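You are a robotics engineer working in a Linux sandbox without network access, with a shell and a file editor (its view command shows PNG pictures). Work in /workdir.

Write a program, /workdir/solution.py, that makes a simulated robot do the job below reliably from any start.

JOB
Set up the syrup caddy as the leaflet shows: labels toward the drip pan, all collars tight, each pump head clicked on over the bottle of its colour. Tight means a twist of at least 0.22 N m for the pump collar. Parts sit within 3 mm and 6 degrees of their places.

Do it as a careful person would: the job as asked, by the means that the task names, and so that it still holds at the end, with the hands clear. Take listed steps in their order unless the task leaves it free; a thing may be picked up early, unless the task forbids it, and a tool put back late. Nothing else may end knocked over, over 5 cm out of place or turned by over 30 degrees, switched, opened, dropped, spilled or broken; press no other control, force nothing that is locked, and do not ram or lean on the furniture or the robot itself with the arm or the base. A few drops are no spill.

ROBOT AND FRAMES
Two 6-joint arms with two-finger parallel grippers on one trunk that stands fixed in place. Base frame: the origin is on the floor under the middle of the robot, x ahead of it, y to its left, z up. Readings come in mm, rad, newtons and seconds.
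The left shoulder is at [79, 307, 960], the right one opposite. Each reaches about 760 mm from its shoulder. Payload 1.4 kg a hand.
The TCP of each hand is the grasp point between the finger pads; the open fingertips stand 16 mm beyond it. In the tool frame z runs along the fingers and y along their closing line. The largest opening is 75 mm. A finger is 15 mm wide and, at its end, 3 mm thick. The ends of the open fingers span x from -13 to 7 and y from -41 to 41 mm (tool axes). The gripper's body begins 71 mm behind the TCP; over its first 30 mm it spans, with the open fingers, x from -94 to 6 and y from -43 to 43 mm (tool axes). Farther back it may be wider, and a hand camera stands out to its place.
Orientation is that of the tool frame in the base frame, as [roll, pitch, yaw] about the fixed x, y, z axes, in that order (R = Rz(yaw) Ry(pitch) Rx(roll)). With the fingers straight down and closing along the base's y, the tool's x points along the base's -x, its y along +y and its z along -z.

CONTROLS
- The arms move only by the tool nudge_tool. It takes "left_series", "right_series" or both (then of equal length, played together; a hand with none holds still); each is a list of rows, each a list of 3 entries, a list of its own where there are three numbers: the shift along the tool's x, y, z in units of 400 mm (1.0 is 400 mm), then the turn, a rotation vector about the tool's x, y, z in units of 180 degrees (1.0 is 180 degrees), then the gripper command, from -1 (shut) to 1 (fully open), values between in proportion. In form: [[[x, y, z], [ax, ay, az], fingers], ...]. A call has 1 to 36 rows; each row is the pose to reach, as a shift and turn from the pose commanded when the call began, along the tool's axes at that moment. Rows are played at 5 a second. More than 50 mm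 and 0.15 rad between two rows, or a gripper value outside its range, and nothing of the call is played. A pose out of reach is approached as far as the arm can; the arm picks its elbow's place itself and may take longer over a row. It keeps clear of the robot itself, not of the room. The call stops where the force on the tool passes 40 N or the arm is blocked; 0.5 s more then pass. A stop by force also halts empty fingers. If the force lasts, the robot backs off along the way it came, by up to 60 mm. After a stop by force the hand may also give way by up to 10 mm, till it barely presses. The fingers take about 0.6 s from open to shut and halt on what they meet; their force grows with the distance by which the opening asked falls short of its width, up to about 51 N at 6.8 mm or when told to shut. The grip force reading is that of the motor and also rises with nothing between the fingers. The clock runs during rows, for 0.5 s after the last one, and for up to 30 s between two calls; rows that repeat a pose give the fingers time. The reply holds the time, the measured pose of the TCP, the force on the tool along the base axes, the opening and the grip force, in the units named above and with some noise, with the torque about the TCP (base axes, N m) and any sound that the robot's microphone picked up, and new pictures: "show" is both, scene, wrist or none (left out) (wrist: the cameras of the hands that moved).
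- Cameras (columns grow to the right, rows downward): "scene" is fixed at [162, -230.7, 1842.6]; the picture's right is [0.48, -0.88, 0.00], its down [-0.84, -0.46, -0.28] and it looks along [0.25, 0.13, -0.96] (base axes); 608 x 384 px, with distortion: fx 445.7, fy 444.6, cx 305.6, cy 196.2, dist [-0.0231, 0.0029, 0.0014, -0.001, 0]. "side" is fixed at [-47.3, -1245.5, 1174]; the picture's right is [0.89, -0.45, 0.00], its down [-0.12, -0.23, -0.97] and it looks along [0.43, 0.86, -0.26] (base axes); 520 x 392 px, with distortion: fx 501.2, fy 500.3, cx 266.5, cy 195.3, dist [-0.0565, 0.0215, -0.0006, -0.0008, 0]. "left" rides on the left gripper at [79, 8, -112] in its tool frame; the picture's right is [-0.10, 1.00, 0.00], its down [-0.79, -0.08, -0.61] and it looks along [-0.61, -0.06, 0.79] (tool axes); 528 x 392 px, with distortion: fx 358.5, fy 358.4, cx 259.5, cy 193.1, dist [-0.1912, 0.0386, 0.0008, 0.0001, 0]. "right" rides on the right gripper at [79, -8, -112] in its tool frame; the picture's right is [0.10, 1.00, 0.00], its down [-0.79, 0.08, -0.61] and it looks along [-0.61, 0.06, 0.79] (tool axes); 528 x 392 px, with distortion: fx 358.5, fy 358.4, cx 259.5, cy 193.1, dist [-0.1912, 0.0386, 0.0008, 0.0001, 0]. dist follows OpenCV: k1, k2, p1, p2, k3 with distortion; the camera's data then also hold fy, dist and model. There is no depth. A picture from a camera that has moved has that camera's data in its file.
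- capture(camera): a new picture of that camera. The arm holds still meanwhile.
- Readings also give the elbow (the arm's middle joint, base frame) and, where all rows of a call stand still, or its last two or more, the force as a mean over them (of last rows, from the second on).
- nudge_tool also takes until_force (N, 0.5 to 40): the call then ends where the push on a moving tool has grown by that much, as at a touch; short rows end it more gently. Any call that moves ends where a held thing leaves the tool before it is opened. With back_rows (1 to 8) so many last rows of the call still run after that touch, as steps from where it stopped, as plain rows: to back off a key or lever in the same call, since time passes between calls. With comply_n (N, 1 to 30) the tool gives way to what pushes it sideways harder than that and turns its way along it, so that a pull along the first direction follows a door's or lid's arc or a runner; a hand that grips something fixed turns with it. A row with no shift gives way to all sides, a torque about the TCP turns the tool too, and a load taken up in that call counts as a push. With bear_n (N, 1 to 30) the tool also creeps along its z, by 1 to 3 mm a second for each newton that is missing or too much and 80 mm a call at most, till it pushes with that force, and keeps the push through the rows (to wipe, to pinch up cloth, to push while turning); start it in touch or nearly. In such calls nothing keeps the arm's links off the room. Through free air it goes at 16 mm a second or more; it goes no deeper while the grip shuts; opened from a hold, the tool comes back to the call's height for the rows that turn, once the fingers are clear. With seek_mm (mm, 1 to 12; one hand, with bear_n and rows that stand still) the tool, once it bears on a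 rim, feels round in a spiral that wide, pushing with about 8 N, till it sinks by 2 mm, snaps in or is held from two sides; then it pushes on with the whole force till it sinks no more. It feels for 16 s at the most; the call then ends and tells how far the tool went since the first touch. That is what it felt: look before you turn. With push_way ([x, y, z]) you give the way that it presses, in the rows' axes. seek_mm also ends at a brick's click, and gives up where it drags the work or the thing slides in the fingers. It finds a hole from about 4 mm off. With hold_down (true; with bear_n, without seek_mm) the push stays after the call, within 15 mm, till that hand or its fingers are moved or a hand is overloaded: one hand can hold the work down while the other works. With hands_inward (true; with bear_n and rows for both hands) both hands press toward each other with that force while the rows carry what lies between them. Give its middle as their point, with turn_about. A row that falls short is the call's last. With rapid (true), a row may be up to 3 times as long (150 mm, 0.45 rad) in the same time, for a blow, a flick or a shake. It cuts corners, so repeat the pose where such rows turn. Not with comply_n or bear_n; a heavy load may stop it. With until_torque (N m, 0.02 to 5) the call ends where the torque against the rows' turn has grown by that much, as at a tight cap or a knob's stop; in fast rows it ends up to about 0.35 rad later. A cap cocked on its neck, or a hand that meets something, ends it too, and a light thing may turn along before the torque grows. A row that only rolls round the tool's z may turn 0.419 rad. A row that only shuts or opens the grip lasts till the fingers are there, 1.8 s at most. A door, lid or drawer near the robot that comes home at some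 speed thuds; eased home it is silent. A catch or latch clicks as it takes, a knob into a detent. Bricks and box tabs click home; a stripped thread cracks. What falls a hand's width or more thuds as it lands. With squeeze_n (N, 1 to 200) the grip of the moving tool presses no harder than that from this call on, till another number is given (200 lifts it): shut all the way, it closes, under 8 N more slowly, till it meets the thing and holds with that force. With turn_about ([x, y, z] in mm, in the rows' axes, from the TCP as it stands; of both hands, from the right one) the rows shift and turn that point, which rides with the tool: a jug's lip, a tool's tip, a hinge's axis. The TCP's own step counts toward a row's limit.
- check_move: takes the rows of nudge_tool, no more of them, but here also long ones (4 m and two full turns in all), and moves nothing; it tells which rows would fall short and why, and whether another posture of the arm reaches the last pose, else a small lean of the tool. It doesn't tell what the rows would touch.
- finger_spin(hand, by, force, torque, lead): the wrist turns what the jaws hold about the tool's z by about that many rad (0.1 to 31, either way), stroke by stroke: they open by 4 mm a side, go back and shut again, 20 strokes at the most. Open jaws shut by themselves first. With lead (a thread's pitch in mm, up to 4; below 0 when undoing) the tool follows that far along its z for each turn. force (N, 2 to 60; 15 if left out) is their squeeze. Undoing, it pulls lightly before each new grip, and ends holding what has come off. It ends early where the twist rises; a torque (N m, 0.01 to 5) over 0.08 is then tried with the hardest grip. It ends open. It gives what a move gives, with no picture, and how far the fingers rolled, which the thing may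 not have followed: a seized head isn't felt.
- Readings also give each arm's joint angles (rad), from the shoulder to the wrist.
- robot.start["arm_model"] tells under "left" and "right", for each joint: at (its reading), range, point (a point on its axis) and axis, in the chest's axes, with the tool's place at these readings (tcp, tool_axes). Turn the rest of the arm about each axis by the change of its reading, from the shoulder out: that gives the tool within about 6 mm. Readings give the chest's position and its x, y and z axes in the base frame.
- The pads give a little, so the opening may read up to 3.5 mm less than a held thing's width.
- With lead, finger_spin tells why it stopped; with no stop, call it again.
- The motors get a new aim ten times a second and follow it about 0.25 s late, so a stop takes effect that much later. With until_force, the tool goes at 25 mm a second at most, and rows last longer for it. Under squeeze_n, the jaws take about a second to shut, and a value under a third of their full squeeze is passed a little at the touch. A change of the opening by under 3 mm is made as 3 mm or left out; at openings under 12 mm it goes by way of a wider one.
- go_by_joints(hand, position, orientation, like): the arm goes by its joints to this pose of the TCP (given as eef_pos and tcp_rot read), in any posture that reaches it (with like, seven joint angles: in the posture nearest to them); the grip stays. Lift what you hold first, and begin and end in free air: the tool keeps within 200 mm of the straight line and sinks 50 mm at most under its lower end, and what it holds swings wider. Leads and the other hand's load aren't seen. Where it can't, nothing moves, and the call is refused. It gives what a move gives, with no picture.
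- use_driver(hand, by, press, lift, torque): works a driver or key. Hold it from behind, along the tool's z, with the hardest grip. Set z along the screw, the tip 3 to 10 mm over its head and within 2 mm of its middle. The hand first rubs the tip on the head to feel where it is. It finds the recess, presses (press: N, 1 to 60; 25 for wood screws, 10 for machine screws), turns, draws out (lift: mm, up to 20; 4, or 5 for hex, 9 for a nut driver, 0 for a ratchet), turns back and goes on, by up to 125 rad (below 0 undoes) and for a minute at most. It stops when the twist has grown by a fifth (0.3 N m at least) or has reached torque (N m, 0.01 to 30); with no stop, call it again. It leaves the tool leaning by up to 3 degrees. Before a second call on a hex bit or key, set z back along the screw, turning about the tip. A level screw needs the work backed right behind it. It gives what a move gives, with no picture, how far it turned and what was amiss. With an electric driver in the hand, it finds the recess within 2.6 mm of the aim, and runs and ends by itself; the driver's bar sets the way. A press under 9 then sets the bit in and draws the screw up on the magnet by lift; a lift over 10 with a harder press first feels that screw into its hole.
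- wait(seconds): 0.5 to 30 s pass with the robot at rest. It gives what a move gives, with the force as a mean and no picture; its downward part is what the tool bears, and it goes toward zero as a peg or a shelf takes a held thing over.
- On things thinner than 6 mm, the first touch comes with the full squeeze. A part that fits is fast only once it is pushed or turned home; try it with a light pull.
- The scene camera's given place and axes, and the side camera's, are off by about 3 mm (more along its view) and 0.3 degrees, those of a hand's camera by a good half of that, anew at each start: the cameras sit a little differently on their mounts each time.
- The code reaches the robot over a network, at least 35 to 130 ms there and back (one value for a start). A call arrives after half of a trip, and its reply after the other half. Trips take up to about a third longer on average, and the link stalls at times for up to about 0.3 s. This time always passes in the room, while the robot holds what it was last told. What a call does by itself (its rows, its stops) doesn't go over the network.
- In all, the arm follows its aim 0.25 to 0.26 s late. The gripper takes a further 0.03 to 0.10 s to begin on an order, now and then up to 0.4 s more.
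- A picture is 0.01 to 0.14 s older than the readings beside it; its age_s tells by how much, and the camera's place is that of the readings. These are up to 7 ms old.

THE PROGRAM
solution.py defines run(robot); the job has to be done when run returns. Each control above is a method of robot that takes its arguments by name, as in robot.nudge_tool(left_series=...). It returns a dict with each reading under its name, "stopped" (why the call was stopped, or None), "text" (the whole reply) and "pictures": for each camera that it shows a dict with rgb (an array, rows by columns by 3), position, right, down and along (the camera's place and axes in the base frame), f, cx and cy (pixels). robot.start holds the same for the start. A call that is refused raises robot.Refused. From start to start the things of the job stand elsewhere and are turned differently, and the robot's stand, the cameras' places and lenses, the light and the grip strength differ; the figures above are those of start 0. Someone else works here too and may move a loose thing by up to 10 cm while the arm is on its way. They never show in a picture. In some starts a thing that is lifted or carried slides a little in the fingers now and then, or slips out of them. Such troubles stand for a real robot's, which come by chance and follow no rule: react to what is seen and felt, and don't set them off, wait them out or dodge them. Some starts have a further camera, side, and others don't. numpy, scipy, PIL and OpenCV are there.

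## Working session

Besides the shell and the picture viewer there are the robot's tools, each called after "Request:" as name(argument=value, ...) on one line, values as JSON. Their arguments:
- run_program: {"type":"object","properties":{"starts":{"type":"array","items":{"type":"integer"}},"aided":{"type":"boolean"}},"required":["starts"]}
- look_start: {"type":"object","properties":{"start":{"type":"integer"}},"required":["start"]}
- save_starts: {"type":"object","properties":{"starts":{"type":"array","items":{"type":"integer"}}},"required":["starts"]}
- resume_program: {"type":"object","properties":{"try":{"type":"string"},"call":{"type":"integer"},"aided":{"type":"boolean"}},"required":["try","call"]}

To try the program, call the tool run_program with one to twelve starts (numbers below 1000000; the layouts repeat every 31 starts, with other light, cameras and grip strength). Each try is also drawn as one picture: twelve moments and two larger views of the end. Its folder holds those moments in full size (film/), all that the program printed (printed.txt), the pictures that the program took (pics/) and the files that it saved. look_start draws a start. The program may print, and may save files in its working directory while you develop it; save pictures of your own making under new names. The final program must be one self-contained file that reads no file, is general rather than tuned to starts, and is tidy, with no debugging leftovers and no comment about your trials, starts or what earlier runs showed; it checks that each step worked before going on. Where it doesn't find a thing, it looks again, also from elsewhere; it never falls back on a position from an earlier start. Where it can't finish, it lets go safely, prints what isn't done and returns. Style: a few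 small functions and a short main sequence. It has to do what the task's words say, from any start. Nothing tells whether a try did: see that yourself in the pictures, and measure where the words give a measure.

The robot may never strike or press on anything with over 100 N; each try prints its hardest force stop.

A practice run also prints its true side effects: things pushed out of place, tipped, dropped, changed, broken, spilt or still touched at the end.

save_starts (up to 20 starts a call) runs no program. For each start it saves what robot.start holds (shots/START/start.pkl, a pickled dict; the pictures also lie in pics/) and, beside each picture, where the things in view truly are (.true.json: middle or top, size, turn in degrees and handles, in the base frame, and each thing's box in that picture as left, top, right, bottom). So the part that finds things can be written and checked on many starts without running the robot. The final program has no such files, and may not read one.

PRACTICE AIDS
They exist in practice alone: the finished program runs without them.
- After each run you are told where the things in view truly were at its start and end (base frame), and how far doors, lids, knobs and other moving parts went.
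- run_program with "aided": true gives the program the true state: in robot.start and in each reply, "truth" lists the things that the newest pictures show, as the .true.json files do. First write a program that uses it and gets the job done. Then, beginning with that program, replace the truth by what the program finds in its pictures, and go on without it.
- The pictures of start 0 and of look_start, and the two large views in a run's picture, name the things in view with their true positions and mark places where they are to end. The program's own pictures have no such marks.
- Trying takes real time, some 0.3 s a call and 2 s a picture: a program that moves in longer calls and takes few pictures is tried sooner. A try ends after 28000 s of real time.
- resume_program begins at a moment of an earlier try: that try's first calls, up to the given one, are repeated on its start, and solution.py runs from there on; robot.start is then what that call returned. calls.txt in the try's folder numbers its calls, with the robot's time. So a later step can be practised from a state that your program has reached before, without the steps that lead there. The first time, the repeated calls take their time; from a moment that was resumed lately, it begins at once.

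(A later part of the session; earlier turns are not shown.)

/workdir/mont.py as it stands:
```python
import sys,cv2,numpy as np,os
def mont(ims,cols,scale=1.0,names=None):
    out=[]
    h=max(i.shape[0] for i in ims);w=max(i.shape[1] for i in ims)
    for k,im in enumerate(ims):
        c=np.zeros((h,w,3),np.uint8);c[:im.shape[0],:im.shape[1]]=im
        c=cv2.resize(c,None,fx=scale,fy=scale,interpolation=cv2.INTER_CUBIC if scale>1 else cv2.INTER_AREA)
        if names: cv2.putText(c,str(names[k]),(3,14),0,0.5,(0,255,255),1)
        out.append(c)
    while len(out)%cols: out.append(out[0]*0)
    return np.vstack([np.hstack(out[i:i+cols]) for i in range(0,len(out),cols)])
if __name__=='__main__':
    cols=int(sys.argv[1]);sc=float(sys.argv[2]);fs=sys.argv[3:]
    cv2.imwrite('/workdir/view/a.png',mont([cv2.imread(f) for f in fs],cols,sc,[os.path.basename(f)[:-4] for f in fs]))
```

Request:
run_program(starts=[212,213,214,215,216,217,218,219,220,221,222,223])

```text
start 212: the program ran to its end; ended at 1288 s after 682 calls; force stops 0; side effects: none; picture: runs/030_start212/film.png
truly, at the start (base frame, mm): syrup caddy middle [560.0, 64.0, 761.0], turned -101.0 degrees; yellow syrup bottle middle [651.0, 292.0, 803.0], turned 52.0 degrees; syrup pump middle [444.0, -275.0, 819.0], turned -92.0 degrees; red syrup bottle middle [564.0, 331.0, 803.0], turned 97.0 degrees; syrup pump middle [504.0, -277.0, 819.0], turned -92.0 degrees; blue syrup bottle middle [462.0, 273.0, 803.0], turned 153.0 degrees; syrup pump middle [564.0, -279.0, 819.0], turned -92.0 degrees; steel drip pan middle [524.0, -156.0, 749.0], turned -19.0 degrees; pump collar middle [431.0, 139.0, 748.0], turned 70.0 degrees; yellow pump head middle [546.0, 252.0, 752.0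], turned -93.0 degrees; pump collar middle [411.0, 356.0, 748.0], turned 102.0 degrees; red pump head middle [382.0, -15.0, 752.0], turned 38.0 degrees; pump collar middle [414.0, 59.0, 748.0], turned -132.0 degrees; blue pump head middle [377.0, 278.0, 752.0], turned -175.0 degrees; white welcome box right lid wing middle [445.0, 562.0, 741.0], turned to 0.0 degrees (shut 90.0, open 0.0); pump rack middle [504.0, -277.0, 796.0], turned -2.0 degrees
truly, at the end (base frame, mm): syrup caddy middle [432.0, -11.0, 761.0], turned -98.0 degrees; yellow syrup bottle middle [470.0, 63.0, 815.0], turned -98.0 degrees; syrup pump middle [470.0, 63.0, 845.0], turned -54.0 degrees; red syrup bottle middle [460.0, -15.0, 815.0], turned -99.0 degrees; syrup pump middle [461.0, -15.0, 845.0], turned -54.0 degrees; blue syrup bottle middle [450.0, -92.0, 815.0], turned -99.0 degrees; syrup pump middle [450.0, -92.0, 845.0], turned -69.0 degrees; steel drip pan middle [395.0, -7.0, 761.0], turned 83.0 degrees; pump collar middle [470.0, 63.0, 876.0], turned 3.0 degrees; yellow pump head middle [455.0, 65.0, 913.0], turned -97.0 degrees; pump collar middle [450.0, -92.0, 876.0], turned 82.0 degrees; red pump head middle [446.0, -13.0, 912.0], turned -98.0 degrees; pump collar middle [460.0, -15.0, 876.0], turned -149.0 degrees; blue pump head middle [435.0, -90.0, 912.0], turned -98.0 degrees; white welcome box right lid wing middle [445.0, 562.0, 741.0], turned to 0.0 degrees (shut 90.0, open 0.0); white welcome box right back ear middle [435.0, 676.0, 741.0], turned to 0.0 degrees (shut 90.0, open 0.0)
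truly, parts that move: white welcome box right lid wing turns from 90 (shut) to 0 (open) degrees: 0 at the start, 0 to 0 on the way, 0 at the end; white welcome box right back ear turns from 90 (shut) to 0 (open) degrees: 0 at the start, 0 to 0 on the way, 0 at the end; white welcome box lid flap turns from 90 (shut) to 0 (open) degrees: 0 at the start, 0 to 0 on the way, 0 at the end; white welcome box lid turns from 90 (shut) to 0 (open) degrees: 0 at the start, 0 to 0 on the way, 0 at the end
Trouble in the step 'click the yellow head on': the yellow head does not show where it was

start 213: the program ran to its end; ended at 1225 s after 661 calls; force stops 0; side effects: none; picture: runs/030_start213/film.png
truly, at the start (base frame, mm): syrup caddy middle [481.0, -83.0, 761.0], turned -90.0 degrees; yellow syrup bottle middle [439.0, 270.0, 803.0], turned -4.0 degrees; syrup pump middle [397.0, -334.0, 819.0], turned -89.0 degrees; red syrup bottle middle [513.0, 249.0, 803.0], turned 100.0 degrees; syrup pump middle [457.0, -333.0, 819.0], turned -89.0 degrees; blue syrup bottle middle [597.0, 86.0, 803.0], turned 69.0 degrees; syrup pump middle [517.0, -332.0, 819.0], turned -89.0 degrees; steel drip pan middle [344.0, -56.0, 749.0], turned 68.0 degrees; pump collar middle [386.0, 362.0, 748.0], turned 20.0 degrees; yellow pump head middle [355.0, 114.0, 752.0], turned -170.0 degrees; pump collar middle [520.0, 341.0, 748.0], turned -91.0 degrees; red pump head middle [420.0, 110.0, 752.0], turned -44.0 degrees; pump collar middle [527.0, 137.0, 748.0], turned 114.0 degrees; blue pump head middle [412.0, 194.0, 752.0], turned -65.0 degrees; pump rack middle [457.0, -333.0, 796.0], turned 1.0 degrees; white welcome box lid flap middle [495.0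, 409.0, 741.0], turned to 0.0 degrees (shut 90.0, open 0.0)
truly, at the end (base frame, mm): syrup caddy middle [427.0, -114.0, 761.0], turned -86.0 degrees; yellow syrup bottle middle [451.0, -34.0, 815.0], turned -86.0 degrees; syrup pump middle [452.0, -33.0, 845.0], turned -55.0 degrees; red syrup bottle middle [455.0, -112.0, 815.0], turned -87.0 degrees; syrup pump middle [455.0, -112.0, 845.0], turned -75.0 degrees; blue syrup bottle middle [461.0, -189.0, 815.0], turned -88.0 degrees; syrup pump middle [460.0, -190.0, 845.0], turned -77.0 degrees; steel drip pan middle [391.0, -117.0, 761.0], turned 94.0 degrees; pump collar middle [461.0, -189.0, 876.0], turned -51.0 degrees; yellow pump head middle [437.0, -34.0, 912.0], turned -86.0 degrees; pump collar middle [455.0, -112.0, 876.0], turned -119.0 degrees; red pump head middle [441.0, -113.0, 912.0], turned -86.0 degrees; pump collar middle [451.0, -34.0, 876.0], turned 76.0 degrees; blue pump head middle [446.0, -190.0, 912.0], turned -87.0 degrees; white welcome box right lid wing middle [394.0, 512.0, 741.0], turned to 0.0 degrees (shut 90.0, open 0.0); white welcome box right back ear middle [385.0, 626.0, 741.0], turned to 0.0 degrees (shut 90.0, open 0.0)
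truly, parts that move: white welcome box lid flap turns from 90 (shut) to 0 (open) degrees: 0 at the start, 0 to 0 on the way, 0 at the end; white welcome box right lid wing turns from 90 (shut) to 0 (open) degrees: 0 at the start, 0 to 0 on the way, 0 at the end; white welcome box right back ear turns from 90 (shut) to 0 (open) degrees: 0 at the start, 0 to 0 on the way, 0 at the end; white welcome box lid turns from 90 (shut) to 0 (open) degrees: 0 at the start, 0 to 0 on the way, 0 at the end

start 214: the program ran to its end; ended at 1230 s after 636 calls; force stops 0; side effects: none; picture: runs/030_start214/film.png
truly, at the start (base frame, mm): syrup caddy middle [452.0, -165.0, 761.0], turned -101.0 degrees; yellow syrup bottle middle [260.0, 124.0, 803.0], turned 38.0 degrees; syrup pump middle [330.0, -351.0, 819.0], turned -94.0 degrees; red syrup bottle middle [485.0, 303.0, 803.0], turned 131.0 degrees; syrup pump middle [390.0, -356.0, 819.0], turned -94.0 degrees; blue syrup bottle middle [493.0, 60.0, 803.0], turned -4.0 degrees; syrup pump middle [449.0, -360.0, 819.0], turned -94.0 degrees; steel drip pan middle [294.0, -121.0, 749.0], turned 92.0 degrees; pump collar middle [221.0, 222.0, 748.0], turned 0.0 degrees; yellow pump head middle [388.0, 135.0, 752.0], turned -104.0 degrees; pump collar middle [377.0, 37.0, 748.0], turned 34.0 degrees; red pump head middle [216.0, -49.0, 752.0], turned 165.0 degrees; pump collar middle [498.0, 129.0, 748.0], turned 16.0 degrees; blue pump head middle [294.0, 277.0, 752.0], turned -84.0 degrees; pump rack middle [390.0, -356.0, 796.0], turned -4.0 degrees; syrup caddy leaflet middle [654.0, -225.0, 873.0], turned -90.0 degrees
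truly, at the end (base frame, mm): syrup caddy middle [426.0, -163.0, 761.0], turned -98.0 degrees; yellow syrup bottle middle [466.0, -89.0, 815.0], turned -99.0 degrees; syrup pump middle [465.0, -89.0, 845.0], turned -74.0 degrees; red syrup bottle middle [455.0, -166.0, 815.0], turned -98.0 degrees; syrup pump middle [455.0, -166.0, 845.0], turned -68.0 degrees; blue syrup bottle middle [444.0, -243.0, 815.0], turned -98.0 degrees; syrup pump middle [445.0, -243.0, 845.0], turned -82.0 degrees; steel drip pan middle [389.0, -158.0, 761.0], turned 82.0 degrees; pump collar middle [455.0, -166.0, 876.0], turned -82.0 degrees; yellow pump head middle [451.0, -87.0, 912.0], turned -98.0 degrees; pump collar middle [466.0, -89.0, 876.0], turned -3.0 degrees; red pump head middle [440.0, -164.0, 912.0], turned -98.0 degrees; pump collar middle [444.0, -243.0, 876.0], turned -82.0 degrees; blue pump head middle [430.0, -241.0, 912.0], turned -99.0 degrees; white welcome box right lid wing middle [294.0, 462.0, 741.0], turned to 0.0 degrees (shut 90.0, open 0.0); white welcome box right back ear middle [285.0, 576.0, 741.0], turned to 0.0 degrees (shut 90.0, open 0.0)
truly, parts that move: white welcome box right lid wing turns from 90 (shut) to 0 (open) degrees: 0 at the start, 0 to 0 on the way, 0 at the end; white welcome box right back ear turns from 90 (shut) to 0 (open) degrees: 0 at the start, 0 to 0 on the way, 0 at the end; white welcome box lid flap turns from 90 (shut) to 0 (open) degrees: 0 at the start, 0 to 0 on the way, 0 at the end; white welcome box lid turns from 90 (shut) to 0 (open) degrees: 0 at the start, 0 to 0 on the way, 0 at the end; white welcome box left lid wing turns from 90 (shut) to 0 (open) degrees: 0 at the start, 0 to 0 on the way, 0 at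 the end

start 215: the program ran to its end; ended at 1468 s after 745 calls; force stops 0; side effects: none; picture: runs/030_start215/film.png
truly, at the start (base frame, mm): syrup caddy middle [544.0, -73.0, 761.0], turned 97.0 degrees; yellow syrup bottle middle [358.0, 258.0, 803.0], turned -179.0 degrees; syrup pump middle [414.0, -313.0, 819.0], turned -90.0 degrees; red syrup bottle middle [576.0, 269.0, 803.0], turned -2.0 degrees; syrup pump middle [474.0, -313.0, 819.0], turned -90.0 degrees; blue syrup bottle middle [445.0, 121.0, 803.0], turned -52.0 degrees; syrup pump middle [534.0, -313.0, 819.0], turned -90.0 degrees; steel drip pan middle [402.0, -28.0, 749.0], turned -95.0 degrees; pump collar middle [346.0, 378.0, 748.0], turned -63.0 degrees; yellow pump head middle [510.0, 324.0, 752.0], turned -30.0 degrees; pump collar middle [308.0, -8.0, 748.0], turned 127.0 degrees; red pump head middle [336.0, 164.0, 752.0], turned 123.0 degrees; pump collar middle [313.0, -141.0, 748.0], turned 60.0 degrees; blue pump head middle [587.0, 104.0, 752.0], turned -74.0 degrees; pump rack middle [474.0, -313.0, 796.0], turned 0.0 degrees; white welcome box lid flap middle [495.0, 409.0, 741.0], turned to 0.0 degrees (shut 90.0, open 0.0)
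truly, at the end (base frame, mm): syrup caddy middle [461.0, 23.0, 761.0], turned 98.0 degrees; yellow syrup bottle middle [445.0, -58.0, 815.0], turned 98.0 degrees; syrup pump middle [444.0, -57.0, 845.0], turned -50.0 degrees; red syrup bottle middle [433.0, 18.0, 815.0], turned 98.0 degrees; syrup pump middle [433.0, 19.0, 845.0], turned -51.0 degrees; blue syrup bottle middle [422.0, 97.0, 815.0], turned 98.0 degrees; syrup pump middle [423.0, 97.0, 845.0], turned -37.0 degrees; steel drip pan middle [497.0, 27.0, 761.0], turned -82.0 degrees; pump collar middle [433.0, 18.0, 876.0], turned 161.0 degrees; yellow pump head middle [459.0, -55.0, 913.0], turned 99.0 degrees; pump collar middle [422.0, 97.0, 876.0], turned 123.0 degrees; red pump head middle [448.0, 22.0, 913.0], turned 102.0 degrees; pump collar middle [445.0, -58.0, 876.0], turned -20.0 degrees; blue pump head middle [437.0, 99.0, 913.0], turned 98.0 degrees; white welcome box right lid wing middle [394.0, 512.0, 741.0], turned to 0.0 degrees (shut 90.0, open 0.0); white welcome box right back ear middle [385.0, 626.0, 741.0], turned to 0.0 degrees (shut 90.0, open 0.0)
truly, parts that move: white welcome box lid flap turns from 90 (shut) to 0 (open) degrees: 0 at the start, 0 to 0 on the way, 0 at the end; white welcome box right lid wing turns from 90 (shut) to 0 (open) degrees: 0 at the start, 0 to 0 on the way, 0 at the end; white welcome box right back ear turns from 90 (shut) to 0 (open) degrees: 0 at the start, 0 to 0 on the way, 0 at the end; white welcome box lid turns from 90 (shut) to 0 (open) degrees: 0 at the start, 0 to 0 on the way, 0 at the end
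Trouble in the step 'click the red head on': the fingers missed the red head
Trouble in the step 'click the red head on': the red head has moved
Trouble in the step 'click the red head on': the red head does not show where it was

start 216: the program ran to its end; ended at 1085 s after 556 calls; force stops 0; side effects: none; picture: runs/030_start216/film.png
truly, at the start (base frame, mm): syrup caddy middle [474.0, -371.0, 761.0], turned -78.0 degrees; yellow syrup bottle middle [520.0, -140.0, 803.0], turned 49.0 degrees; syrup pump middle [420.0, -550.0, 819.0], turned -90.0 degrees; red syrup bottle middle [561.0, 113.0, 803.0], turned 162.0 degrees; syrup pump middle [480.0, -550.0, 819.0], turned -90.0 degrees; blue syrup bottle middle [284.0, -240.0, 803.0], turned 30.0 degrees; syrup pump middle [540.0, -550.0, 819.0], turned -90.0 degrees; steel drip pan middle [319.0, -411.0, 749.0], turned -92.0 degrees; pump collar middle [271.0, -97.0, 748.0], turned -155.0 degrees; yellow pump head middle [408.0, -30.0, 752.0], turned 35.0 degrees; pump collar middle [252.0, 123.0, 748.0], turned 77.0 degrees; red pump head middle [531.0, -3.0, 752.0], turned -134.0 degrees; pump collar middle [390.0, 65.0, 748.0], turned 12.0 degrees; blue pump head middle [281.0, -8.0, 752.0], turned 60.0 degrees; white welcome box right back ear middle [335.0, 376.0, 741.0], turned to 0.0 degrees (shut 90.0, open 0.0); white welcome box right side middle [334.0, 492.0, 741.0], turned to 0.0 degrees (shut 90.0, open 0.0)
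truly, at the end (base frame, mm): syrup caddy middle [450.0, -374.0, 761.0], turned -79.0 degrees; yellow syrup bottle middle [464.0, -293.0, 815.0], turned -80.0 degrees; syrup pump middle [464.0, -293.0, 845.0], turned -64.0 degrees; red syrup bottle middle [479.0, -370.0, 815.0], turned -79.0 degrees; syrup pump middle [479.0, -369.0, 845.0], turned -65.0 degrees; blue syrup bottle middle [493.0, -446.0, 815.0], turned -80.0 degrees; syrup pump middle [493.0, -446.0, 845.0], turned -75.0 degrees; steel drip pan middle [414.0, -381.0, 761.0], turned -80.0 degrees; pump collar middle [479.0, -370.0, 876.0], turned 87.0 degrees; yellow pump head middle [449.0, -295.0, 912.0], turned -79.0 degrees; pump collar middle [493.0, -446.0, 876.0], turned -31.0 degrees; red pump head middle [464.0, -372.0, 912.0], turned -80.0 degrees; pump collar middle [464.0, -293.0, 876.0], turned -51.0 degrees; blue pump head middle [479.0, -448.0, 912.0], turned -80.0 degrees; white welcome box right side middle [334.0, 492.0, 741.0], turned to 0.0 degrees (shut 90.0, open 0.0); white welcome box right front ear middle [334.0, 609.0, 741.0], turned to -0.0 degrees (shut 90.0, open 0.0)
truly, parts that move: white welcome box right back ear turns from 90 (shut) to 0 (open) degrees: 0 at the start, 0 to 0 on the way, 0 at the end; white welcome box right side turns from 90 (shut) to 0 (open) degrees: 0 at the start, 0 to 0 on the way, 0 at the end; white welcome box right front ear turns from 90 (shut) to 0 (open) degrees: -0 at the start, -0 to -0 on the way, -0 at the end; white welcome box right lid wing turns from 90 (shut) to 0 (open) degrees: 0 at the start, 0 to 0 on the way, 0 at the end; white welcome box lid flap turns from 90 (shut) to 0 (open) degrees: 0 at the start, 0 to 0 on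 the way, 0 at the end; white welcome box lid turns from 90 (shut) to 0 (open) degrees: 0 at the start, 0 to 0 on the way, 0 at the end; white welcome box left lid wing turns from 90 (shut) to 0 (open) degrees: 0 at the start, 0 to 0 on the way, 0 at the end

start 217: the program ran to its end; ended at 1188 s after 608 calls; force stops 0; side effects: none; picture: runs/030_start217/film.png
truly, at the start (base frame, mm): syrup caddy middle [529.0, -218.0, 761.0], turned -92.0 degrees; yellow syrup bottle middle [502.0, -42.0, 803.0], turned 173.0 degrees; syrup pump middle [479.0, -461.0, 819.0], turned -79.0 degrees; red syrup bottle middle [548.0, 140.0, 803.0], turned 167.0 degrees; syrup pump middle [538.0, -449.0, 819.0], turned -79.0 degrees; blue syrup bottle middle [589.0, 34.0, 803.0], turned 38.0 degrees; syrup pump middle [597.0, -438.0, 819.0], turned -79.0 degrees; steel drip pan middle [333.0, -394.0, 749.0], turned 99.0 degrees; pump collar middle [404.0, 84.0, 748.0], turned -157.0 degrees; yellow pump head middle [475.0, 151.0, 752.0], turned -18.0 degrees; pump collar middle [370.0, -253.0, 748.0], turned 165.0 degrees; red pump head middle [435.0, -38.0, 752.0], turned -11.0 degrees; pump collar middle [408.0, -181.0, 748.0], turned -61.0 degrees; blue pump head middle [367.0, 3.0, 752.0], turned -20.0 degrees; white welcome box right lid wing middle [394.0, 362.0, 741.0], turned to 0.0 degrees (shut 90.0, open 0.0); white welcome box right back ear middle [385.0, 476.0, 741.0], turned to 0.0 degrees (shut 90.0, open 0.0)
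truly, at the end (base frame, mm): syrup caddy middle [487.0, -248.0, 761.0], turned -89.0 degrees; yellow syrup bottle middle [515.0, -169.0, 815.0], turned -89.0 degrees; syrup pump middle [515.0, -168.0, 845.0], turned -43.0 degrees; red syrup bottle middle [515.0, -248.0, 815.0], turned -91.0 degrees; syrup pump middle [516.0, -248.0, 845.0], turned -57.0 degrees; blue syrup bottle middle [516.0, -325.0, 815.0], turned -91.0 degrees; syrup pump middle [517.0, -325.0, 845.0], turned -61.0 degrees; steel drip pan middle [449.0, -249.0, 761.0], turned -89.0 degrees; pump collar middle [515.0, -169.0, 876.0], turned 158.0 degrees; yellow pump head middle [500.0, -168.0, 912.0], turned -90.0 degrees; pump collar middle [515.0, -248.0, 876.0], turned 79.0 degrees; red pump head middle [502.0, -248.0, 912.0], turned -90.0 degrees; pump collar middle [516.0, -325.0, 876.0], turned -30.0 degrees; blue pump head middle [502.0, -325.0, 912.0], turned -90.0 degrees; white welcome box right back ear middle [385.0, 476.0, 741.0], turned to 0.0 degrees (shut 90.0, open 0.0); white welcome box right side middle [385.0, 592.0, 741.0], turned to 0.0 degrees (shut 90.0, open 0.0)
truly, parts that move: white welcome box right lid wing turns from 90 (shut) to 0 (open) degrees: 0 at the start, 0 to 0 on the way, 0 at the end; white welcome box right back ear turns from 90 (shut) to 0 (open) degrees: 0 at the start, 0 to 0 on the way, 0 at the end; white welcome box right side turns from 90 (shut) to 0 (open) degrees: 0 at the start, 0 to 0 on the way, 0 at the end; white welcome box lid flap turns from 90 (shut) to 0 (open) degrees: 0 at the start, 0 to 0 on the way, 0 at the end; white welcome box lid turns from 90 (shut) to 0 (open) degrees: 0 at the start, 0 to 0 on the way, 0 at the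 end; white welcome box left lid wing turns from 90 (shut) to 0 (open) degrees: 0 at the start, 0 to 0 on the way, 0 at the end

start 218: the program ran to its end; ended at 1266 s after 668 calls; force stops 0; side effects: none; picture: runs/030_start218/film.png
truly, at the start (base frame, mm): syrup caddy middle [574.0, -161.0, 761.0], turned 103.0 degrees; yellow syrup bottle middle [514.0, 44.0, 803.0], turned 72.0 degrees; syrup pump middle [495.0, -345.0, 819.0], turned -93.0 degrees; red syrup bottle middle [464.0, 253.0, 803.0], turned 87.0 degrees; syrup pump middle [555.0, -348.0, 819.0], turned -93.0 degrees; blue syrup bottle middle [592.0, 85.0, 803.0], turned 35.0 degrees; syrup pump middle [615.0, -351.0, 819.0], turned -93.0 degrees; steel drip pan middle [441.0, -161.0, 749.0], turned -86.0 degrees; pump collar middle [367.0, 228.0, 748.0], turned 95.0 degrees; yellow pump head middle [455.0, 112.0, 752.0], turned 68.0 degrees; pump collar middle [596.0, 240.0, 748.0], turned 157.0 degrees; red pump head middle [385.0, 145.0, 752.0], turned 21.0 degrees; pump collar middle [365.0, -149.0, 748.0], turned -165.0 degrees; blue pump head middle [373.0, 341.0, 752.0], turned -71.0 degrees; pump rack middle [555.0, -348.0, 796.0], turned -3.0 degrees; white welcome box lid flap middle [545.0, 359.0, 741.0], turned to 0.0 degrees (shut 90.0, open 0.0)
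truly, at the end (base frame, mm): syrup caddy middle [479.0, -145.0, 761.0], turned 102.0 degrees; yellow syrup bottle middle [468.0, -227.0, 815.0], turned 101.0 degrees; syrup pump middle [469.0, -227.0, 845.0], turned -85.0 degrees; red syrup bottle middle [452.0, -150.0, 815.0], turned 102.0 degrees; syrup pump middle [453.0, -150.0, 845.0], turned -63.0 degrees; blue syrup bottle middle [436.0, -74.0, 815.0], turned 102.0 degrees; syrup pump middle [436.0, -75.0, 845.0], turned -64.0 degrees; steel drip pan middle [516.0, -137.0, 761.0], turned -78.0 degrees; pump collar middle [436.0, -74.0, 876.0], turned 95.0 degrees; yellow pump head middle [483.0, -224.0, 913.0], turned 102.0 degrees; pump collar middle [468.0, -227.0, 876.0], turned 74.0 degrees; red pump head middle [467.0, -147.0, 912.0], turned 102.0 degrees; pump collar middle [452.0, -150.0, 876.0], turned 135.0 degrees; blue pump head middle [450.0, -72.0, 913.0], turned 102.0 degrees; white welcome box right lid wing middle [444.0, 462.0, 741.0], turned to 0.0 degrees (shut 90.0, open 0.0); white welcome box lid middle [545.0, 465.0, 741.0], turned to 0.0 degrees (shut 90.0, open 0.0)
truly, parts that move: white welcome box lid flap turns from 90 (shut) to 0 (open) degrees: 0 at the start, 0 to 0 on the way, 0 at the end; white welcome box right lid wing turns from 90 (shut) to 0 (open) degrees: 0 at the start, 0 to 0 on the way, 0 at the end; white welcome box lid turns from 90 (shut) to 0 (open) degrees: 0 at the start, 0 to 0 on the way, 0 at the end; white welcome box right back ear turns from 90 (shut) to 0 (open) degrees: 0 at the start, 0 to 0 on the way, 0 at the end; white welcome box left lid wing turns from 90 (shut) to 0 (open) degrees: 0 at the start, 0 to 0 on the way, 0 at the end
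Trouble in the step 'put a collar on the blue bottle': the collar has moved

start 219: the program ran to its end; ended at 1261 s after 656 calls; force stops 0; side effects: none; picture: runs/030_start219/film.png
truly, at the start (base frame, mm): syrup caddy middle [544.0, -139.0, 761.0], turned -87.0 degrees; yellow syrup bottle middle [586.0, 64.0, 803.0], turned -144.0 degrees; syrup pump middle [409.0, -343.0, 819.0], turned -105.0 degrees; red syrup bottle middle [541.0, 153.0, 803.0], turned -41.0 degrees; syrup pump middle [466.0, -359.0, 819.0], turned -105.0 degrees; blue syrup bottle middle [343.0, 218.0, 803.0], turned 108.0 degrees; syrup pump middle [524.0, -374.0, 819.0], turned -105.0 degrees; steel drip pan middle [375.0, -152.0, 749.0], turned -121.0 degrees; pump collar middle [482.0, 256.0, 748.0], turned 78.0 degrees; yellow pump head middle [522.0, 327.0, 752.0], turned -174.0 degrees; pump collar middle [433.0, 84.0, 748.0], turned 116.0 degrees; red pump head middle [611.0, 240.0, 752.0], turned -156.0 degrees; pump collar middle [427.0, 7.0, 748.0], turned 93.0 degrees; blue pump head middle [435.0, 172.0, 752.0], turned 80.0 degrees; white welcome box right lid wing middle [394.0, 462.0, 741.0], turned to 0.0 degrees (shut 90.0, open 0.0); white welcome box right back ear middle [385.0, 576.0, 741.0], turned to 0.0 degrees (shut 90.0, open 0.0)
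truly, at the end (base frame, mm): syrup caddy middle [418.0, -133.0, 761.0], turned -85.0 degrees; yellow syrup bottle middle [440.0, -52.0, 815.0], turned -85.0 degrees; syrup pump middle [440.0, -52.0, 845.0], turned -69.0 degrees; red syrup bottle middle [447.0, -130.0, 815.0], turned -84.0 degrees; syrup pump middle [447.0, -130.0, 845.0], turned -74.0 degrees; blue syrup bottle middle [454.0, -207.0, 815.0], turned -85.0 degrees; syrup pump middle [455.0, -207.0, 845.0], turned -86.0 degrees; steel drip pan middle [380.0, -136.0, 761.0], turned -85.0 degrees; pump collar middle [447.0, -130.0, 876.0], turned -22.0 degrees; yellow pump head middle [426.0, -53.0, 912.0], turned -85.0 degrees; pump collar middle [454.0, -207.0, 876.0], turned 64.0 degrees; red pump head middle [432.0, -131.0, 912.0], turned -85.0 degrees; pump collar middle [440.0, -52.0, 876.0], turned 72.0 degrees; blue pump head middle [440.0, -209.0, 912.0], turned -85.0 degrees; white welcome box right lid wing middle [394.0, 462.0, 741.0], turned to 0.0 degrees (shut 90.0, open 0.0); white welcome box right back ear middle [385.0, 576.0, 741.0], turned to 0.0 degrees (shut 90.0, open 0.0)
truly, parts that move: white welcome box right lid wing turns from 90 (shut) to 0 (open) degrees: 0 at the start, 0 to 0 on the way, 0 at the end; white welcome box right back ear turns from 90 (shut) to 0 (open) degrees: 0 at the start, 0 to 0 on the way, 0 at the end; white welcome box lid flap turns from 90 (shut) to 0 (open) degrees: 0 at the start, 0 to 0 on the way, 0 at the end; white welcome box lid turns from 90 (shut) to 0 (open) degrees: 0 at the start, 0 to 0 on the way, 0 at the end

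start 220: the program ran to its end; ended at 1237 s after 687 calls; force stops 0; side effects: none; picture: runs/030_start220/film.png
truly, at the start (base frame, mm): syrup caddy middle [531.0, -17.0, 761.0], turned -75.0 degrees; yellow syrup bottle middle [343.0, 162.0, 803.0], turned -67.0 degrees; syrup pump middle [481.0, -229.0, 819.0], turned -90.0 degrees; red syrup bottle middle [523.0, 437.0, 803.0], turned -7.0 degrees; syrup pump middle [541.0, -229.0, 819.0], turned -90.0 degrees; blue syrup bottle middle [549.0, 260.0, 803.0], turned -68.0 degrees; syrup pump middle [601.0, -229.0, 819.0], turned -90.0 degrees; steel drip pan middle [386.0, -141.0, 749.0], turned -90.0 degrees; pump collar middle [351.0, 52.0, 748.0], turned 116.0 degrees; yellow pump head middle [342.0, 468.0, 752.0], turned -91.0 degrees; pump collar middle [547.0, 342.0, 748.0], turned 31.0 degrees; red pump head middle [343.0, 265.0, 752.0], turned -102.0 degrees; pump collar middle [413.0, 220.0, 748.0], turned 165.0 degrees; blue pump head middle [608.0, 442.0, 752.0], turned -26.0 degrees; pump rack middle [541.0, -229.0, 796.0], turned 0.0 degrees; white welcome box lid flap middle [495.0, 509.0, 741.0], turned to 0.0 degrees (shut 90.0, open 0.0)
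truly, at the end (base frame, mm): syrup caddy middle [425.0, -56.0, 761.0], turned -78.0 degrees; yellow syrup bottle middle [436.0, 26.0, 815.0], turned -79.0 degrees; syrup pump middle [437.0, 26.0, 845.0], turned -59.0 degrees; red syrup bottle middle [452.0, -50.0, 815.0], turned -79.0 degrees; blue syrup bottle middle [468.0, -126.0, 815.0], turned -78.0 degrees; steel drip pan middle [388.0, -65.0, 761.0], turned -78.0 degrees; pump collar middle [436.0, 26.0, 876.0], turned 27.0 degrees; yellow pump head middle [422.0, 23.0, 913.0], turned -78.0 degrees; pump collar middle [452.0, -50.0, 876.0], turned -34.0 degrees; red pump head middle [438.0, -53.0, 912.0], turned -78.0 degrees; pump collar middle [468.0, -126.0, 876.0], turned 109.0 degrees; blue pump head middle [455.0, -129.0, 912.0], turned -78.0 degrees; white welcome box right lid wing middle [395.0, 612.0, 741.0], turned to 0.0 degrees (shut 90.0, open 0.0); white welcome box lid flap middle [495.0, 509.0, 741.0], turned to 0.0 degrees (shut 90.0, open 0.0); white welcome box right back ear middle [385.0, 726.0, 741.0], turned to 0.0 degrees (shut 90.0, open 0.0); white welcome box lid middle [495.0, 615.0, 741.0], turned to 0.0 degrees (shut 90.0, open 0.0)
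truly, parts that move: white welcome box lid flap turns from 90 (shut) to 0 (open) degrees: 0 at the start, 0 to 0 on the way, 0 at the end; white welcome box right lid wing turns from 90 (shut) to 0 (open) degrees: 0 at the start, 0 to 0 on the way, 0 at the end; white welcome box lid turns from 90 (shut) to 0 (open) degrees: 0 at the start, 0 to 0 on the way, 0 at the end; white welcome box left lid wing turns from 90 (shut) to 0 (open) degrees: 0 at the start, 0 to 0 on the way, 0 at the end; white welcome box right back ear turns from 90 (shut) to 0 (open) degrees: 0 at the start, 0 to 0 on the way, 0 at the end
Trouble in the step 'put a collar on the blue bottle': the collar has moved
Trouble in the step 'click the blue head on': the arm fell short

start 221: the program ran to its end; ended at 1175 s after 614 calls; force stops 0; side effects: none; picture: runs/030_start221/film.png
truly, at the start (base frame, mm): syrup caddy middle [499.0, -119.0, 761.0], turned -101.0 degrees; yellow syrup bottle middle [409.0, 219.0, 803.0], turned -174.0 degrees; syrup pump middle [363.0, -379.0, 819.0], turned -82.0 degrees; red syrup bottle middle [547.0, 164.0, 803.0], turned -4.0 degrees; syrup pump middle [422.0, -370.0, 819.0], turned -82.0 degrees; blue syrup bottle middle [550.0, 321.0, 803.0], turned 85.0 degrees; syrup pump middle [482.0, -361.0, 819.0], turned -82.0 degrees; steel drip pan middle [316.0, -208.0, 749.0], turned 50.0 degrees; pump collar middle [349.0, 309.0, 748.0], turned -3.0 degrees; yellow pump head middle [304.0, 114.0, 752.0], turned -48.0 degrees; pump collar middle [301.0, 198.0, 748.0], turned 67.0 degrees; red pump head middle [417.0, 60.0, 752.0], turned 5.0 degrees; pump collar middle [341.0, -73.0, 748.0], turned -38.0 degrees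; blue pump head middle [437.0, 291.0, 752.0], turned 17.0 degrees; pump rack middle [422.0, -370.0, 796.0], turned 8.0 degrees; white welcome box lid flap middle [445.0, 359.0, 741.0], turned to 0.0 degrees (shut 90.0, open 0.0)
truly, at the end (base frame, mm): syrup caddy middle [414.0, -151.0, 761.0], turned -97.0 degrees; yellow syrup bottle middle [453.0, -77.0, 815.0], turned -97.0 degrees; syrup pump middle [453.0, -77.0, 845.0], turned -38.0 degrees; red syrup bottle middle [443.0, -154.0, 815.0], turned -98.0 degrees; syrup pump middle [443.0, -154.0, 845.0], turned -49.0 degrees; blue syrup bottle middle [433.0, -232.0, 815.0], turned -97.0 degrees; syrup pump middle [434.0, -231.0, 845.0], turned -67.0 degrees; steel drip pan middle [378.0, -148.0, 761.0], turned 83.0 degrees; pump collar middle [433.0, -232.0, 876.0], turned -98.0 degrees; yellow pump head middle [438.0, -75.0, 912.0], turned -97.0 degrees; pump collar middle [453.0, -77.0, 876.0], turned 10.0 degrees; red pump head middle [428.0, -152.0, 912.0], turned -97.0 degrees; pump collar middle [443.0, -154.0, 876.0], turned -73.0 degrees; blue pump head middle [420.0, -229.0, 912.0], turned -98.0 degrees; white welcome box right lid wing middle [344.0, 462.0, 741.0], turned to 0.0 degrees (shut 90.0, open 0.0); white welcome box right back ear middle [335.0, 576.0, 741.0], turned to 0.0 degrees (shut 90.0, open 0.0)
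truly, parts that move: white welcome box lid flap turns from 90 (shut) to 0 (open) degrees: 0 at the start, 0 to 0 on the way, 0 at the end; white welcome box right lid wing turns from 90 (shut) to 0 (open) degrees: 0 at the start, 0 to 0 on the way, 0 at the end; white welcome box right back ear turns from 90 (shut) to 0 (open) degrees: 0 at the start, 0 to 0 on the way, 0 at the end; white welcome box lid turns from 90 (shut) to 0 (open) degrees: 0 at the start, 0 to 0 on the way, 0 at the end; white welcome box left lid wing turns from 90 (shut) to 0 (open) degrees: 0 at the start, 0 to 0 on the way, 0 at the end

start 222: the program ran to its end; ended at 1210 s after 678 calls; force stops 0; side effects: none; picture: runs/030_start222/film.png
truly, at the start (base frame, mm): syrup caddy middle [556.0, -90.0, 761.0], turned -100.0 degrees; yellow syrup bottle middle [591.0, 161.0, 803.0], turned -81.0 degrees; syrup pump middle [388.0, -291.0, 819.0], turned -100.0 degrees; red syrup bottle middle [590.0, 249.0, 803.0], turned 72.0 degrees; syrup pump middle [447.0, -301.0, 819.0], turned -100.0 degrees; blue syrup bottle middle [488.0, 216.0, 803.0], turned -104.0 degrees; syrup pump middle [506.0, -312.0, 819.0], turned -100.0 degrees; steel drip pan middle [367.0, -2.0, 749.0], turned 67.0 degrees; pump collar middle [484.0, 321.0, 748.0], turned -33.0 degrees; yellow pump head middle [381.0, 330.0, 752.0], turned 4.0 degrees; pump collar middle [391.0, 155.0, 748.0], turned 19.0 degrees; red pump head middle [482.0, 120.0, 752.0], turned 179.0 degrees; pump collar middle [387.0, -150.0, 748.0], turned 161.0 degrees; blue pump head middle [394.0, 246.0, 752.0], turned -69.0 degrees; white welcome box right lid wing middle [394.0, 512.0, 741.0], turned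 to 0.0 degrees (shut 90.0, open 0.0); pump rack middle [447.0, -301.0, 796.0], turned -10.0 degrees
truly, at the end (base frame, mm): syrup caddy middle [399.0, -100.0, 761.0], turned -97.0 degrees; yellow syrup bottle middle [436.0, -25.0, 815.0], turned -98.0 degrees; syrup pump middle [436.0, -25.0, 845.0], turned -69.0 degrees; red syrup bottle middle [427.0, -102.0, 815.0], turned -97.0 degrees; syrup pump middle [428.0, -102.0, 845.0], turned -83.0 degrees; blue syrup bottle middle [417.0, -180.0, 815.0], turned -97.0 degrees; syrup pump middle [417.0, -180.0, 845.0], turned -77.0 degrees; steel drip pan middle [362.0, -96.0, 761.0], turned 84.0 degrees; pump collar middle [417.0, -180.0, 876.0], turned -100.0 degrees; yellow pump head middle [421.0, -23.0, 913.0], turned -97.0 degrees; pump collar middle [427.0, -102.0, 876.0], turned -33.0 degrees; red pump head middle [413.0, -100.0, 912.0], turned -97.0 degrees; pump collar middle [436.0, -25.0, 876.0], turned 152.0 degrees; blue pump head middle [402.0, -178.0, 912.0], turned -98.0 degrees; white welcome box right lid wing middle [394.0, 512.0, 741.0], turned to 0.0 degrees (shut 90.0, open 0.0); white welcome box right back ear middle [385.0, 626.0, 741.0], turned to 0.0 degrees (shut 90.0, open 0.0)
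truly, parts that move: white welcome box right lid wing turns from 90 (shut) to 0 (open) degrees: 0 at the start, 0 to 0 on the way, 0 at the end; white welcome box right back ear turns from 90 (shut) to 0 (open) degrees: 0 at the start, 0 to 0 on the way, 0 at the end; white welcome box lid flap turns from 90 (shut) to 0 (open) degrees: 0 at the start, 0 to 0 on the way, 0 at the end; white welcome box left lid wing turns from 90 (shut) to 0 (open) degrees: 0 at the start, 0 to 0 on the way, 0 at the end; white welcome box lid turns from 90 (shut) to 0 (open) degrees: 0 at the start, 0 to 0 on the way, 0 at the end

start 223: the program ran to its end; ended at 1199 s after 613 calls; force stops 0; side effects: none; picture: runs/030_start223/film.png
truly, at the start (base frame, mm): syrup caddy middle [514.0, -160.0, 761.0], turned -90.0 degrees; yellow syrup bottle middle [520.0, 53.0, 803.0], turned -72.0 degrees; syrup pump middle [377.0, -340.0, 819.0], turned -92.0 degrees; red syrup bottle middle [418.0, 216.0, 803.0], turned 56.0 degrees; syrup pump middle [437.0, -342.0, 819.0], turned -92.0 degrees; blue syrup bottle middle [320.0, 139.0, 803.0], turned 87.0 degrees; syrup pump middle [497.0, -345.0, 819.0], turned -92.0 degrees; steel drip pan middle [362.0, -113.0, 749.0], turned 66.0 degrees; pump collar middle [391.0, 293.0, 748.0], turned 0.0 degrees; yellow pump head middle [406.0, 72.0, 752.0], turned 25.0 degrees; pump collar middle [520.0, 179.0, 748.0], turned -177.0 degrees; red pump head middle [298.0, 53.0, 752.0], turned -73.0 degrees; pump collar middle [252.0, -110.0, 748.0], turned 123.0 degrees; blue pump head middle [322.0, 290.0, 752.0], turned 1.0 degrees; pump rack middle [437.0, -342.0, 796.0], turned -2.0 degrees; syrup caddy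 leaflet middle [704.0, -225.0, 873.0], turned -90.0 degrees
truly, at the end (base frame, mm): syrup caddy middle [429.0, -158.0, 761.0], turned -88.0 degrees; yellow syrup bottle middle [454.0, -78.0, 815.0], turned -89.0 degrees; syrup pump middle [454.0, -78.0, 845.0], turned -54.0 degrees; red syrup bottle middle [458.0, -156.0, 815.0], turned -88.0 degrees; syrup pump middle [458.0, -156.0, 845.0], turned -74.0 degrees; blue syrup bottle middle [461.0, -234.0, 815.0], turned -88.0 degrees; syrup pump middle [461.0, -234.0, 845.0], turned -87.0 degrees; steel drip pan middle [391.0, -158.0, 761.0], turned 92.0 degrees; pump collar middle [461.0, -234.0, 876.0], turned -87.0 degrees; yellow pump head middle [440.0, -79.0, 912.0], turned -88.0 degrees; pump collar middle [454.0, -78.0, 876.0], turned 124.0 degrees; red pump head middle [443.0, -156.0, 912.0], turned -88.0 degrees; pump collar middle [458.0, -156.0, 876.0], turned 8.0 degrees; blue pump head middle [446.0, -234.0, 912.0], turned -88.0 degrees; white welcome box right lid wing middle [344.0, 462.0, 741.0], turned to 0.0 degrees (shut 90.0, open 0.0); white welcome box right back ear middle [335.0, 576.0, 741.0], turned to 0.0 degrees (shut 90.0, open 0.0)
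truly, parts that move: white welcome box right lid wing turns from 90 (shut) to 0 (open) degrees: 0 at the start, 0 to 0 on the way, 0 at the end; white welcome box right back ear turns from 90 (shut) to 0 (open) degrees: 0 at the start, 0 to 0 on the way, 0 at the end; white welcome box lid flap turns from 90 (shut) to 0 (open) degrees: 0 at the start, 0 to 0 on the way, 0 at the end; white welcome box lid turns from 90 (shut) to 0 (open) degrees: 0 at the start, 0 to 0 on the way, 0 at the end
Trouble in the step 'click the red head on': the red head has moved
Trouble in the step 'click the red head on': the red head has moved
```

```bash
cd /workdir && cp solution.py old/solution_030.py && rm -rf old/src_030 && cp -r src old/src_030 && md5sum solution.py; ls runs/030_start220 runs/030_start220/film; cat t57.py; python t57.py 030 2>&1 | tail -15
```

```text
2603c0a1abd9be3c5ac513431e10785b  solution.py
runs/030_start220:
calls.txt
film
film.png
pics
printed.txt
solution.py

runs/030_start220/film:
00_0s.png
01_43s.png
02_77s.png
03_131s.png
04_190s.png
05_296s.png
06_408s.png
07_592s.png
08_698s.png
09_866s.png
10_1016s.png
11_1237s.png
import re,glob,sys,numpy as np
for f in sorted(glob.glob('runs/%s_start*/say.txt'%sys.argv[1])):
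    out=[];cur=None
    for l in open(f):
        if '== ' in l:
            if cur: out.append(cur)
            cur=[] if 'tighten' in l else None
        if cur is not None:
            m=re.search(r' tw .* M\[[^,]*, [^,]*, ([^\]]*)\]',l)
            if m: cur.append(m.group(1))
            if 'torque' in l: cur.append('|')
    print(f[5:17],*[' '.join(c)+' ;; ' for c in out])
```

View /workdir/runs/030_start220/film.png

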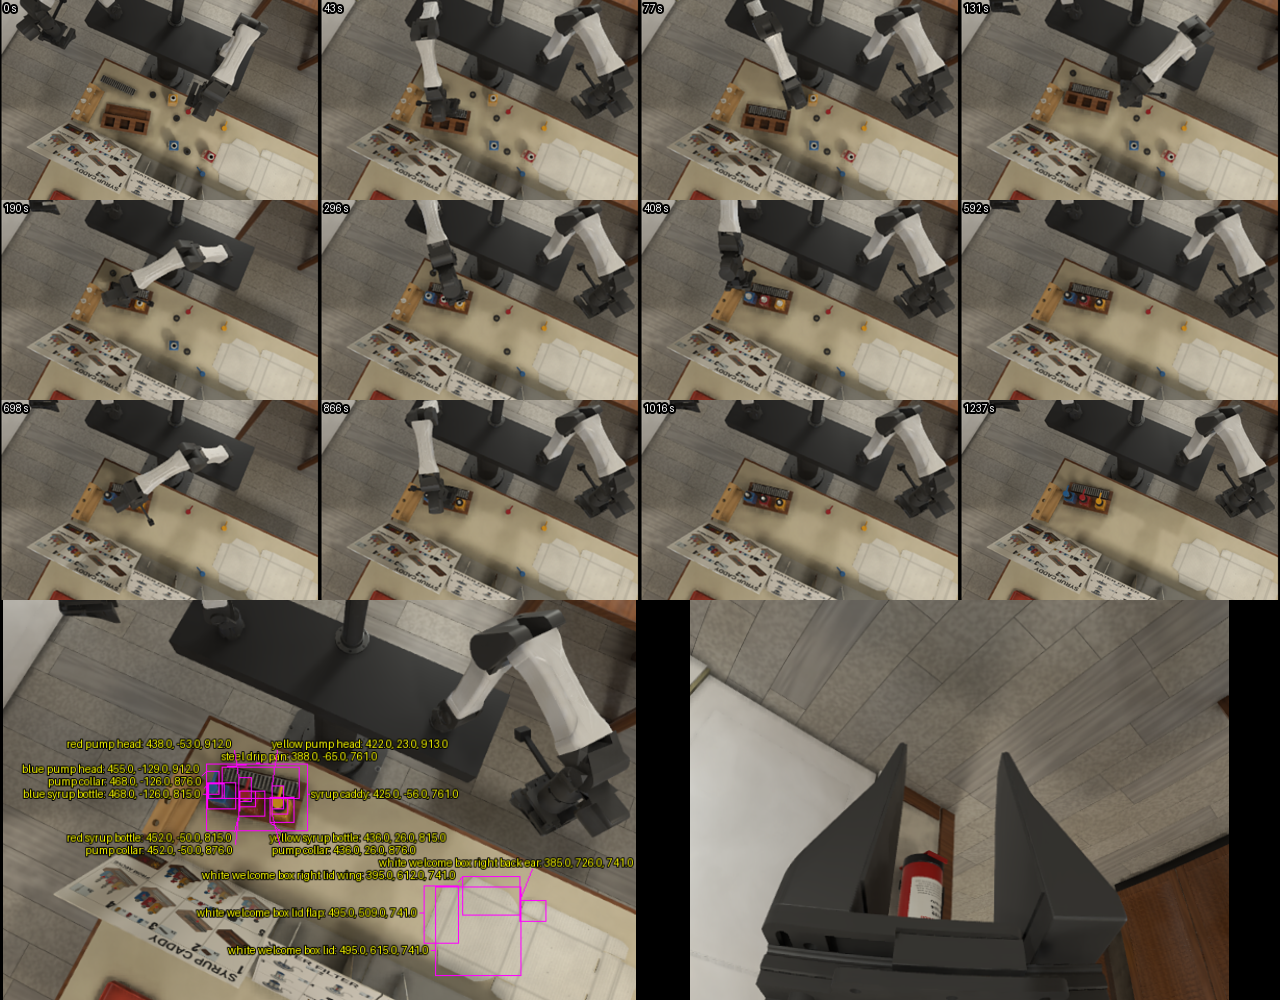

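```bash
cd /workdir && head -5 runs/030_start215/calls.txt | cut -c1-300; cat runs/030_start215/printed.txt; ls runs/030_start215/pics | tail -80 | grep png | tr '\n' ' '; for s in 212 213 214 215 216 217 218 219 220 221 222 223; do echo -n "$s: "; grep -c "thud" runs/030_start$s/calls.txt; done; grep -v "nudge_tool\|capture" runs/030_start215/calls.txt | cut -c1-100 | tail
```

```text
1 3.0 s nudge_tool
2 6.0 s nudge_tool
3 6.1 s capture
4 15.5 s nudge_tool
5 15.6 s capture
Trouble in the step 'click the red head on': the fingers missed the red head
Trouble in the step 'click the red head on': the red head has moved
Trouble in the step 'click the red head on': the red head does not show where it was
615_left.png 621_left.png 625_right.png 627_right.png 634_right.png 647_right.png 650_left.png 652_left.png 662_left.png 664_left.png 667_scene.png 670_right.png 673_right.png 675_right.png 680_right.png 686_right.png 690_right.png 692_right.png 699_right.png 705_right.png 708_left.png 710_left.png 717_left.png 723_left.png 727_right.png 729_right.png 735_right.png 741_right.png 745_left.png 747_left.png 755_left.png 767_left.png 770_left.png 772_left.png 778_left.png 784_left.png 786_left.png 788_left.png 795_left.png 806_left.png 212: 0
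213: 0
214: 0
215: 0
216: 0
217: 0
218: 0
219: 0
220: 0
221: 0
222: 0
223: 0
443 800.1 s go_by_joints
493 949.5 s go_by_joints
534 1082.1 s go_by_joints
584 1167.8 s go_by_joints
702 1395.8 s go_by_joints
740 1459.8 s go_by_joints
```

```bash
cd /workdir && P=runs/030_start215/pics; python mont.py 4 0.6 $P/647_right.png $P/650_left.png $P/652_left.png $P/662_left.png $P/664_left.png $P/667_scene.png $P/670_right.png $P/673_right.png $P/675_right.png $P/680_right.png $P/686_right.png $P/690_right.png; sed -n 584,625p runs/030_start215/calls.txt | tr '\n' ';'
```

```text
584 1167.8 s go_by_joints;585 1168.8 s nudge_tool;586 1170.0 s nudge_tool;587 1172.0 s nudge_tool;588 1172.1 s capture;589 1176.1 s nudge_tool;590 1179.6 s nudge_tool;591 1179.7 s capture;592 1181.7 s nudge_tool;593 1181.8 s capture;594 1183.8 s nudge_tool;595 1185.4 s nudge_tool;596 1187.0 s nudge_tool;597 1188.2 s nudge_tool;598 1189.2 s nudge_tool;599 1190.4 s nudge_tool;600 1192.4 s nudge_tool;601 1193.8 s nudge_tool;602 1195.2 s nudge_tool;603 1195.3 s capture;604 1199.2 s nudge_tool;605 1199.3 s capture;606 1202.5 s nudge_tool;607 1206.0 s nudge_tool;608 1206.1 s capture;609 1208.3 s nudge_tool;610 1213.2 s nudge_tool;611 1213.3 s capture;612 1222.5 s nudge_tool;613 1227.2 s nudge_tool;614 1227.3 s capture;615 1229.3 s nudge_tool;616 1229.4 s capture;617 1231.4 s nudge_tool;618 1232.6 s nudge_tool;619 1234.4 s nudge_tool;620 1237.4 s nudge_tool;621 1237.5 s capture;622 1239.4 s nudge_tool;623 1240.9 s nudge_tool;624 1241.9 s nudge_tool;625 1243.1 s nudge_tool;
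```

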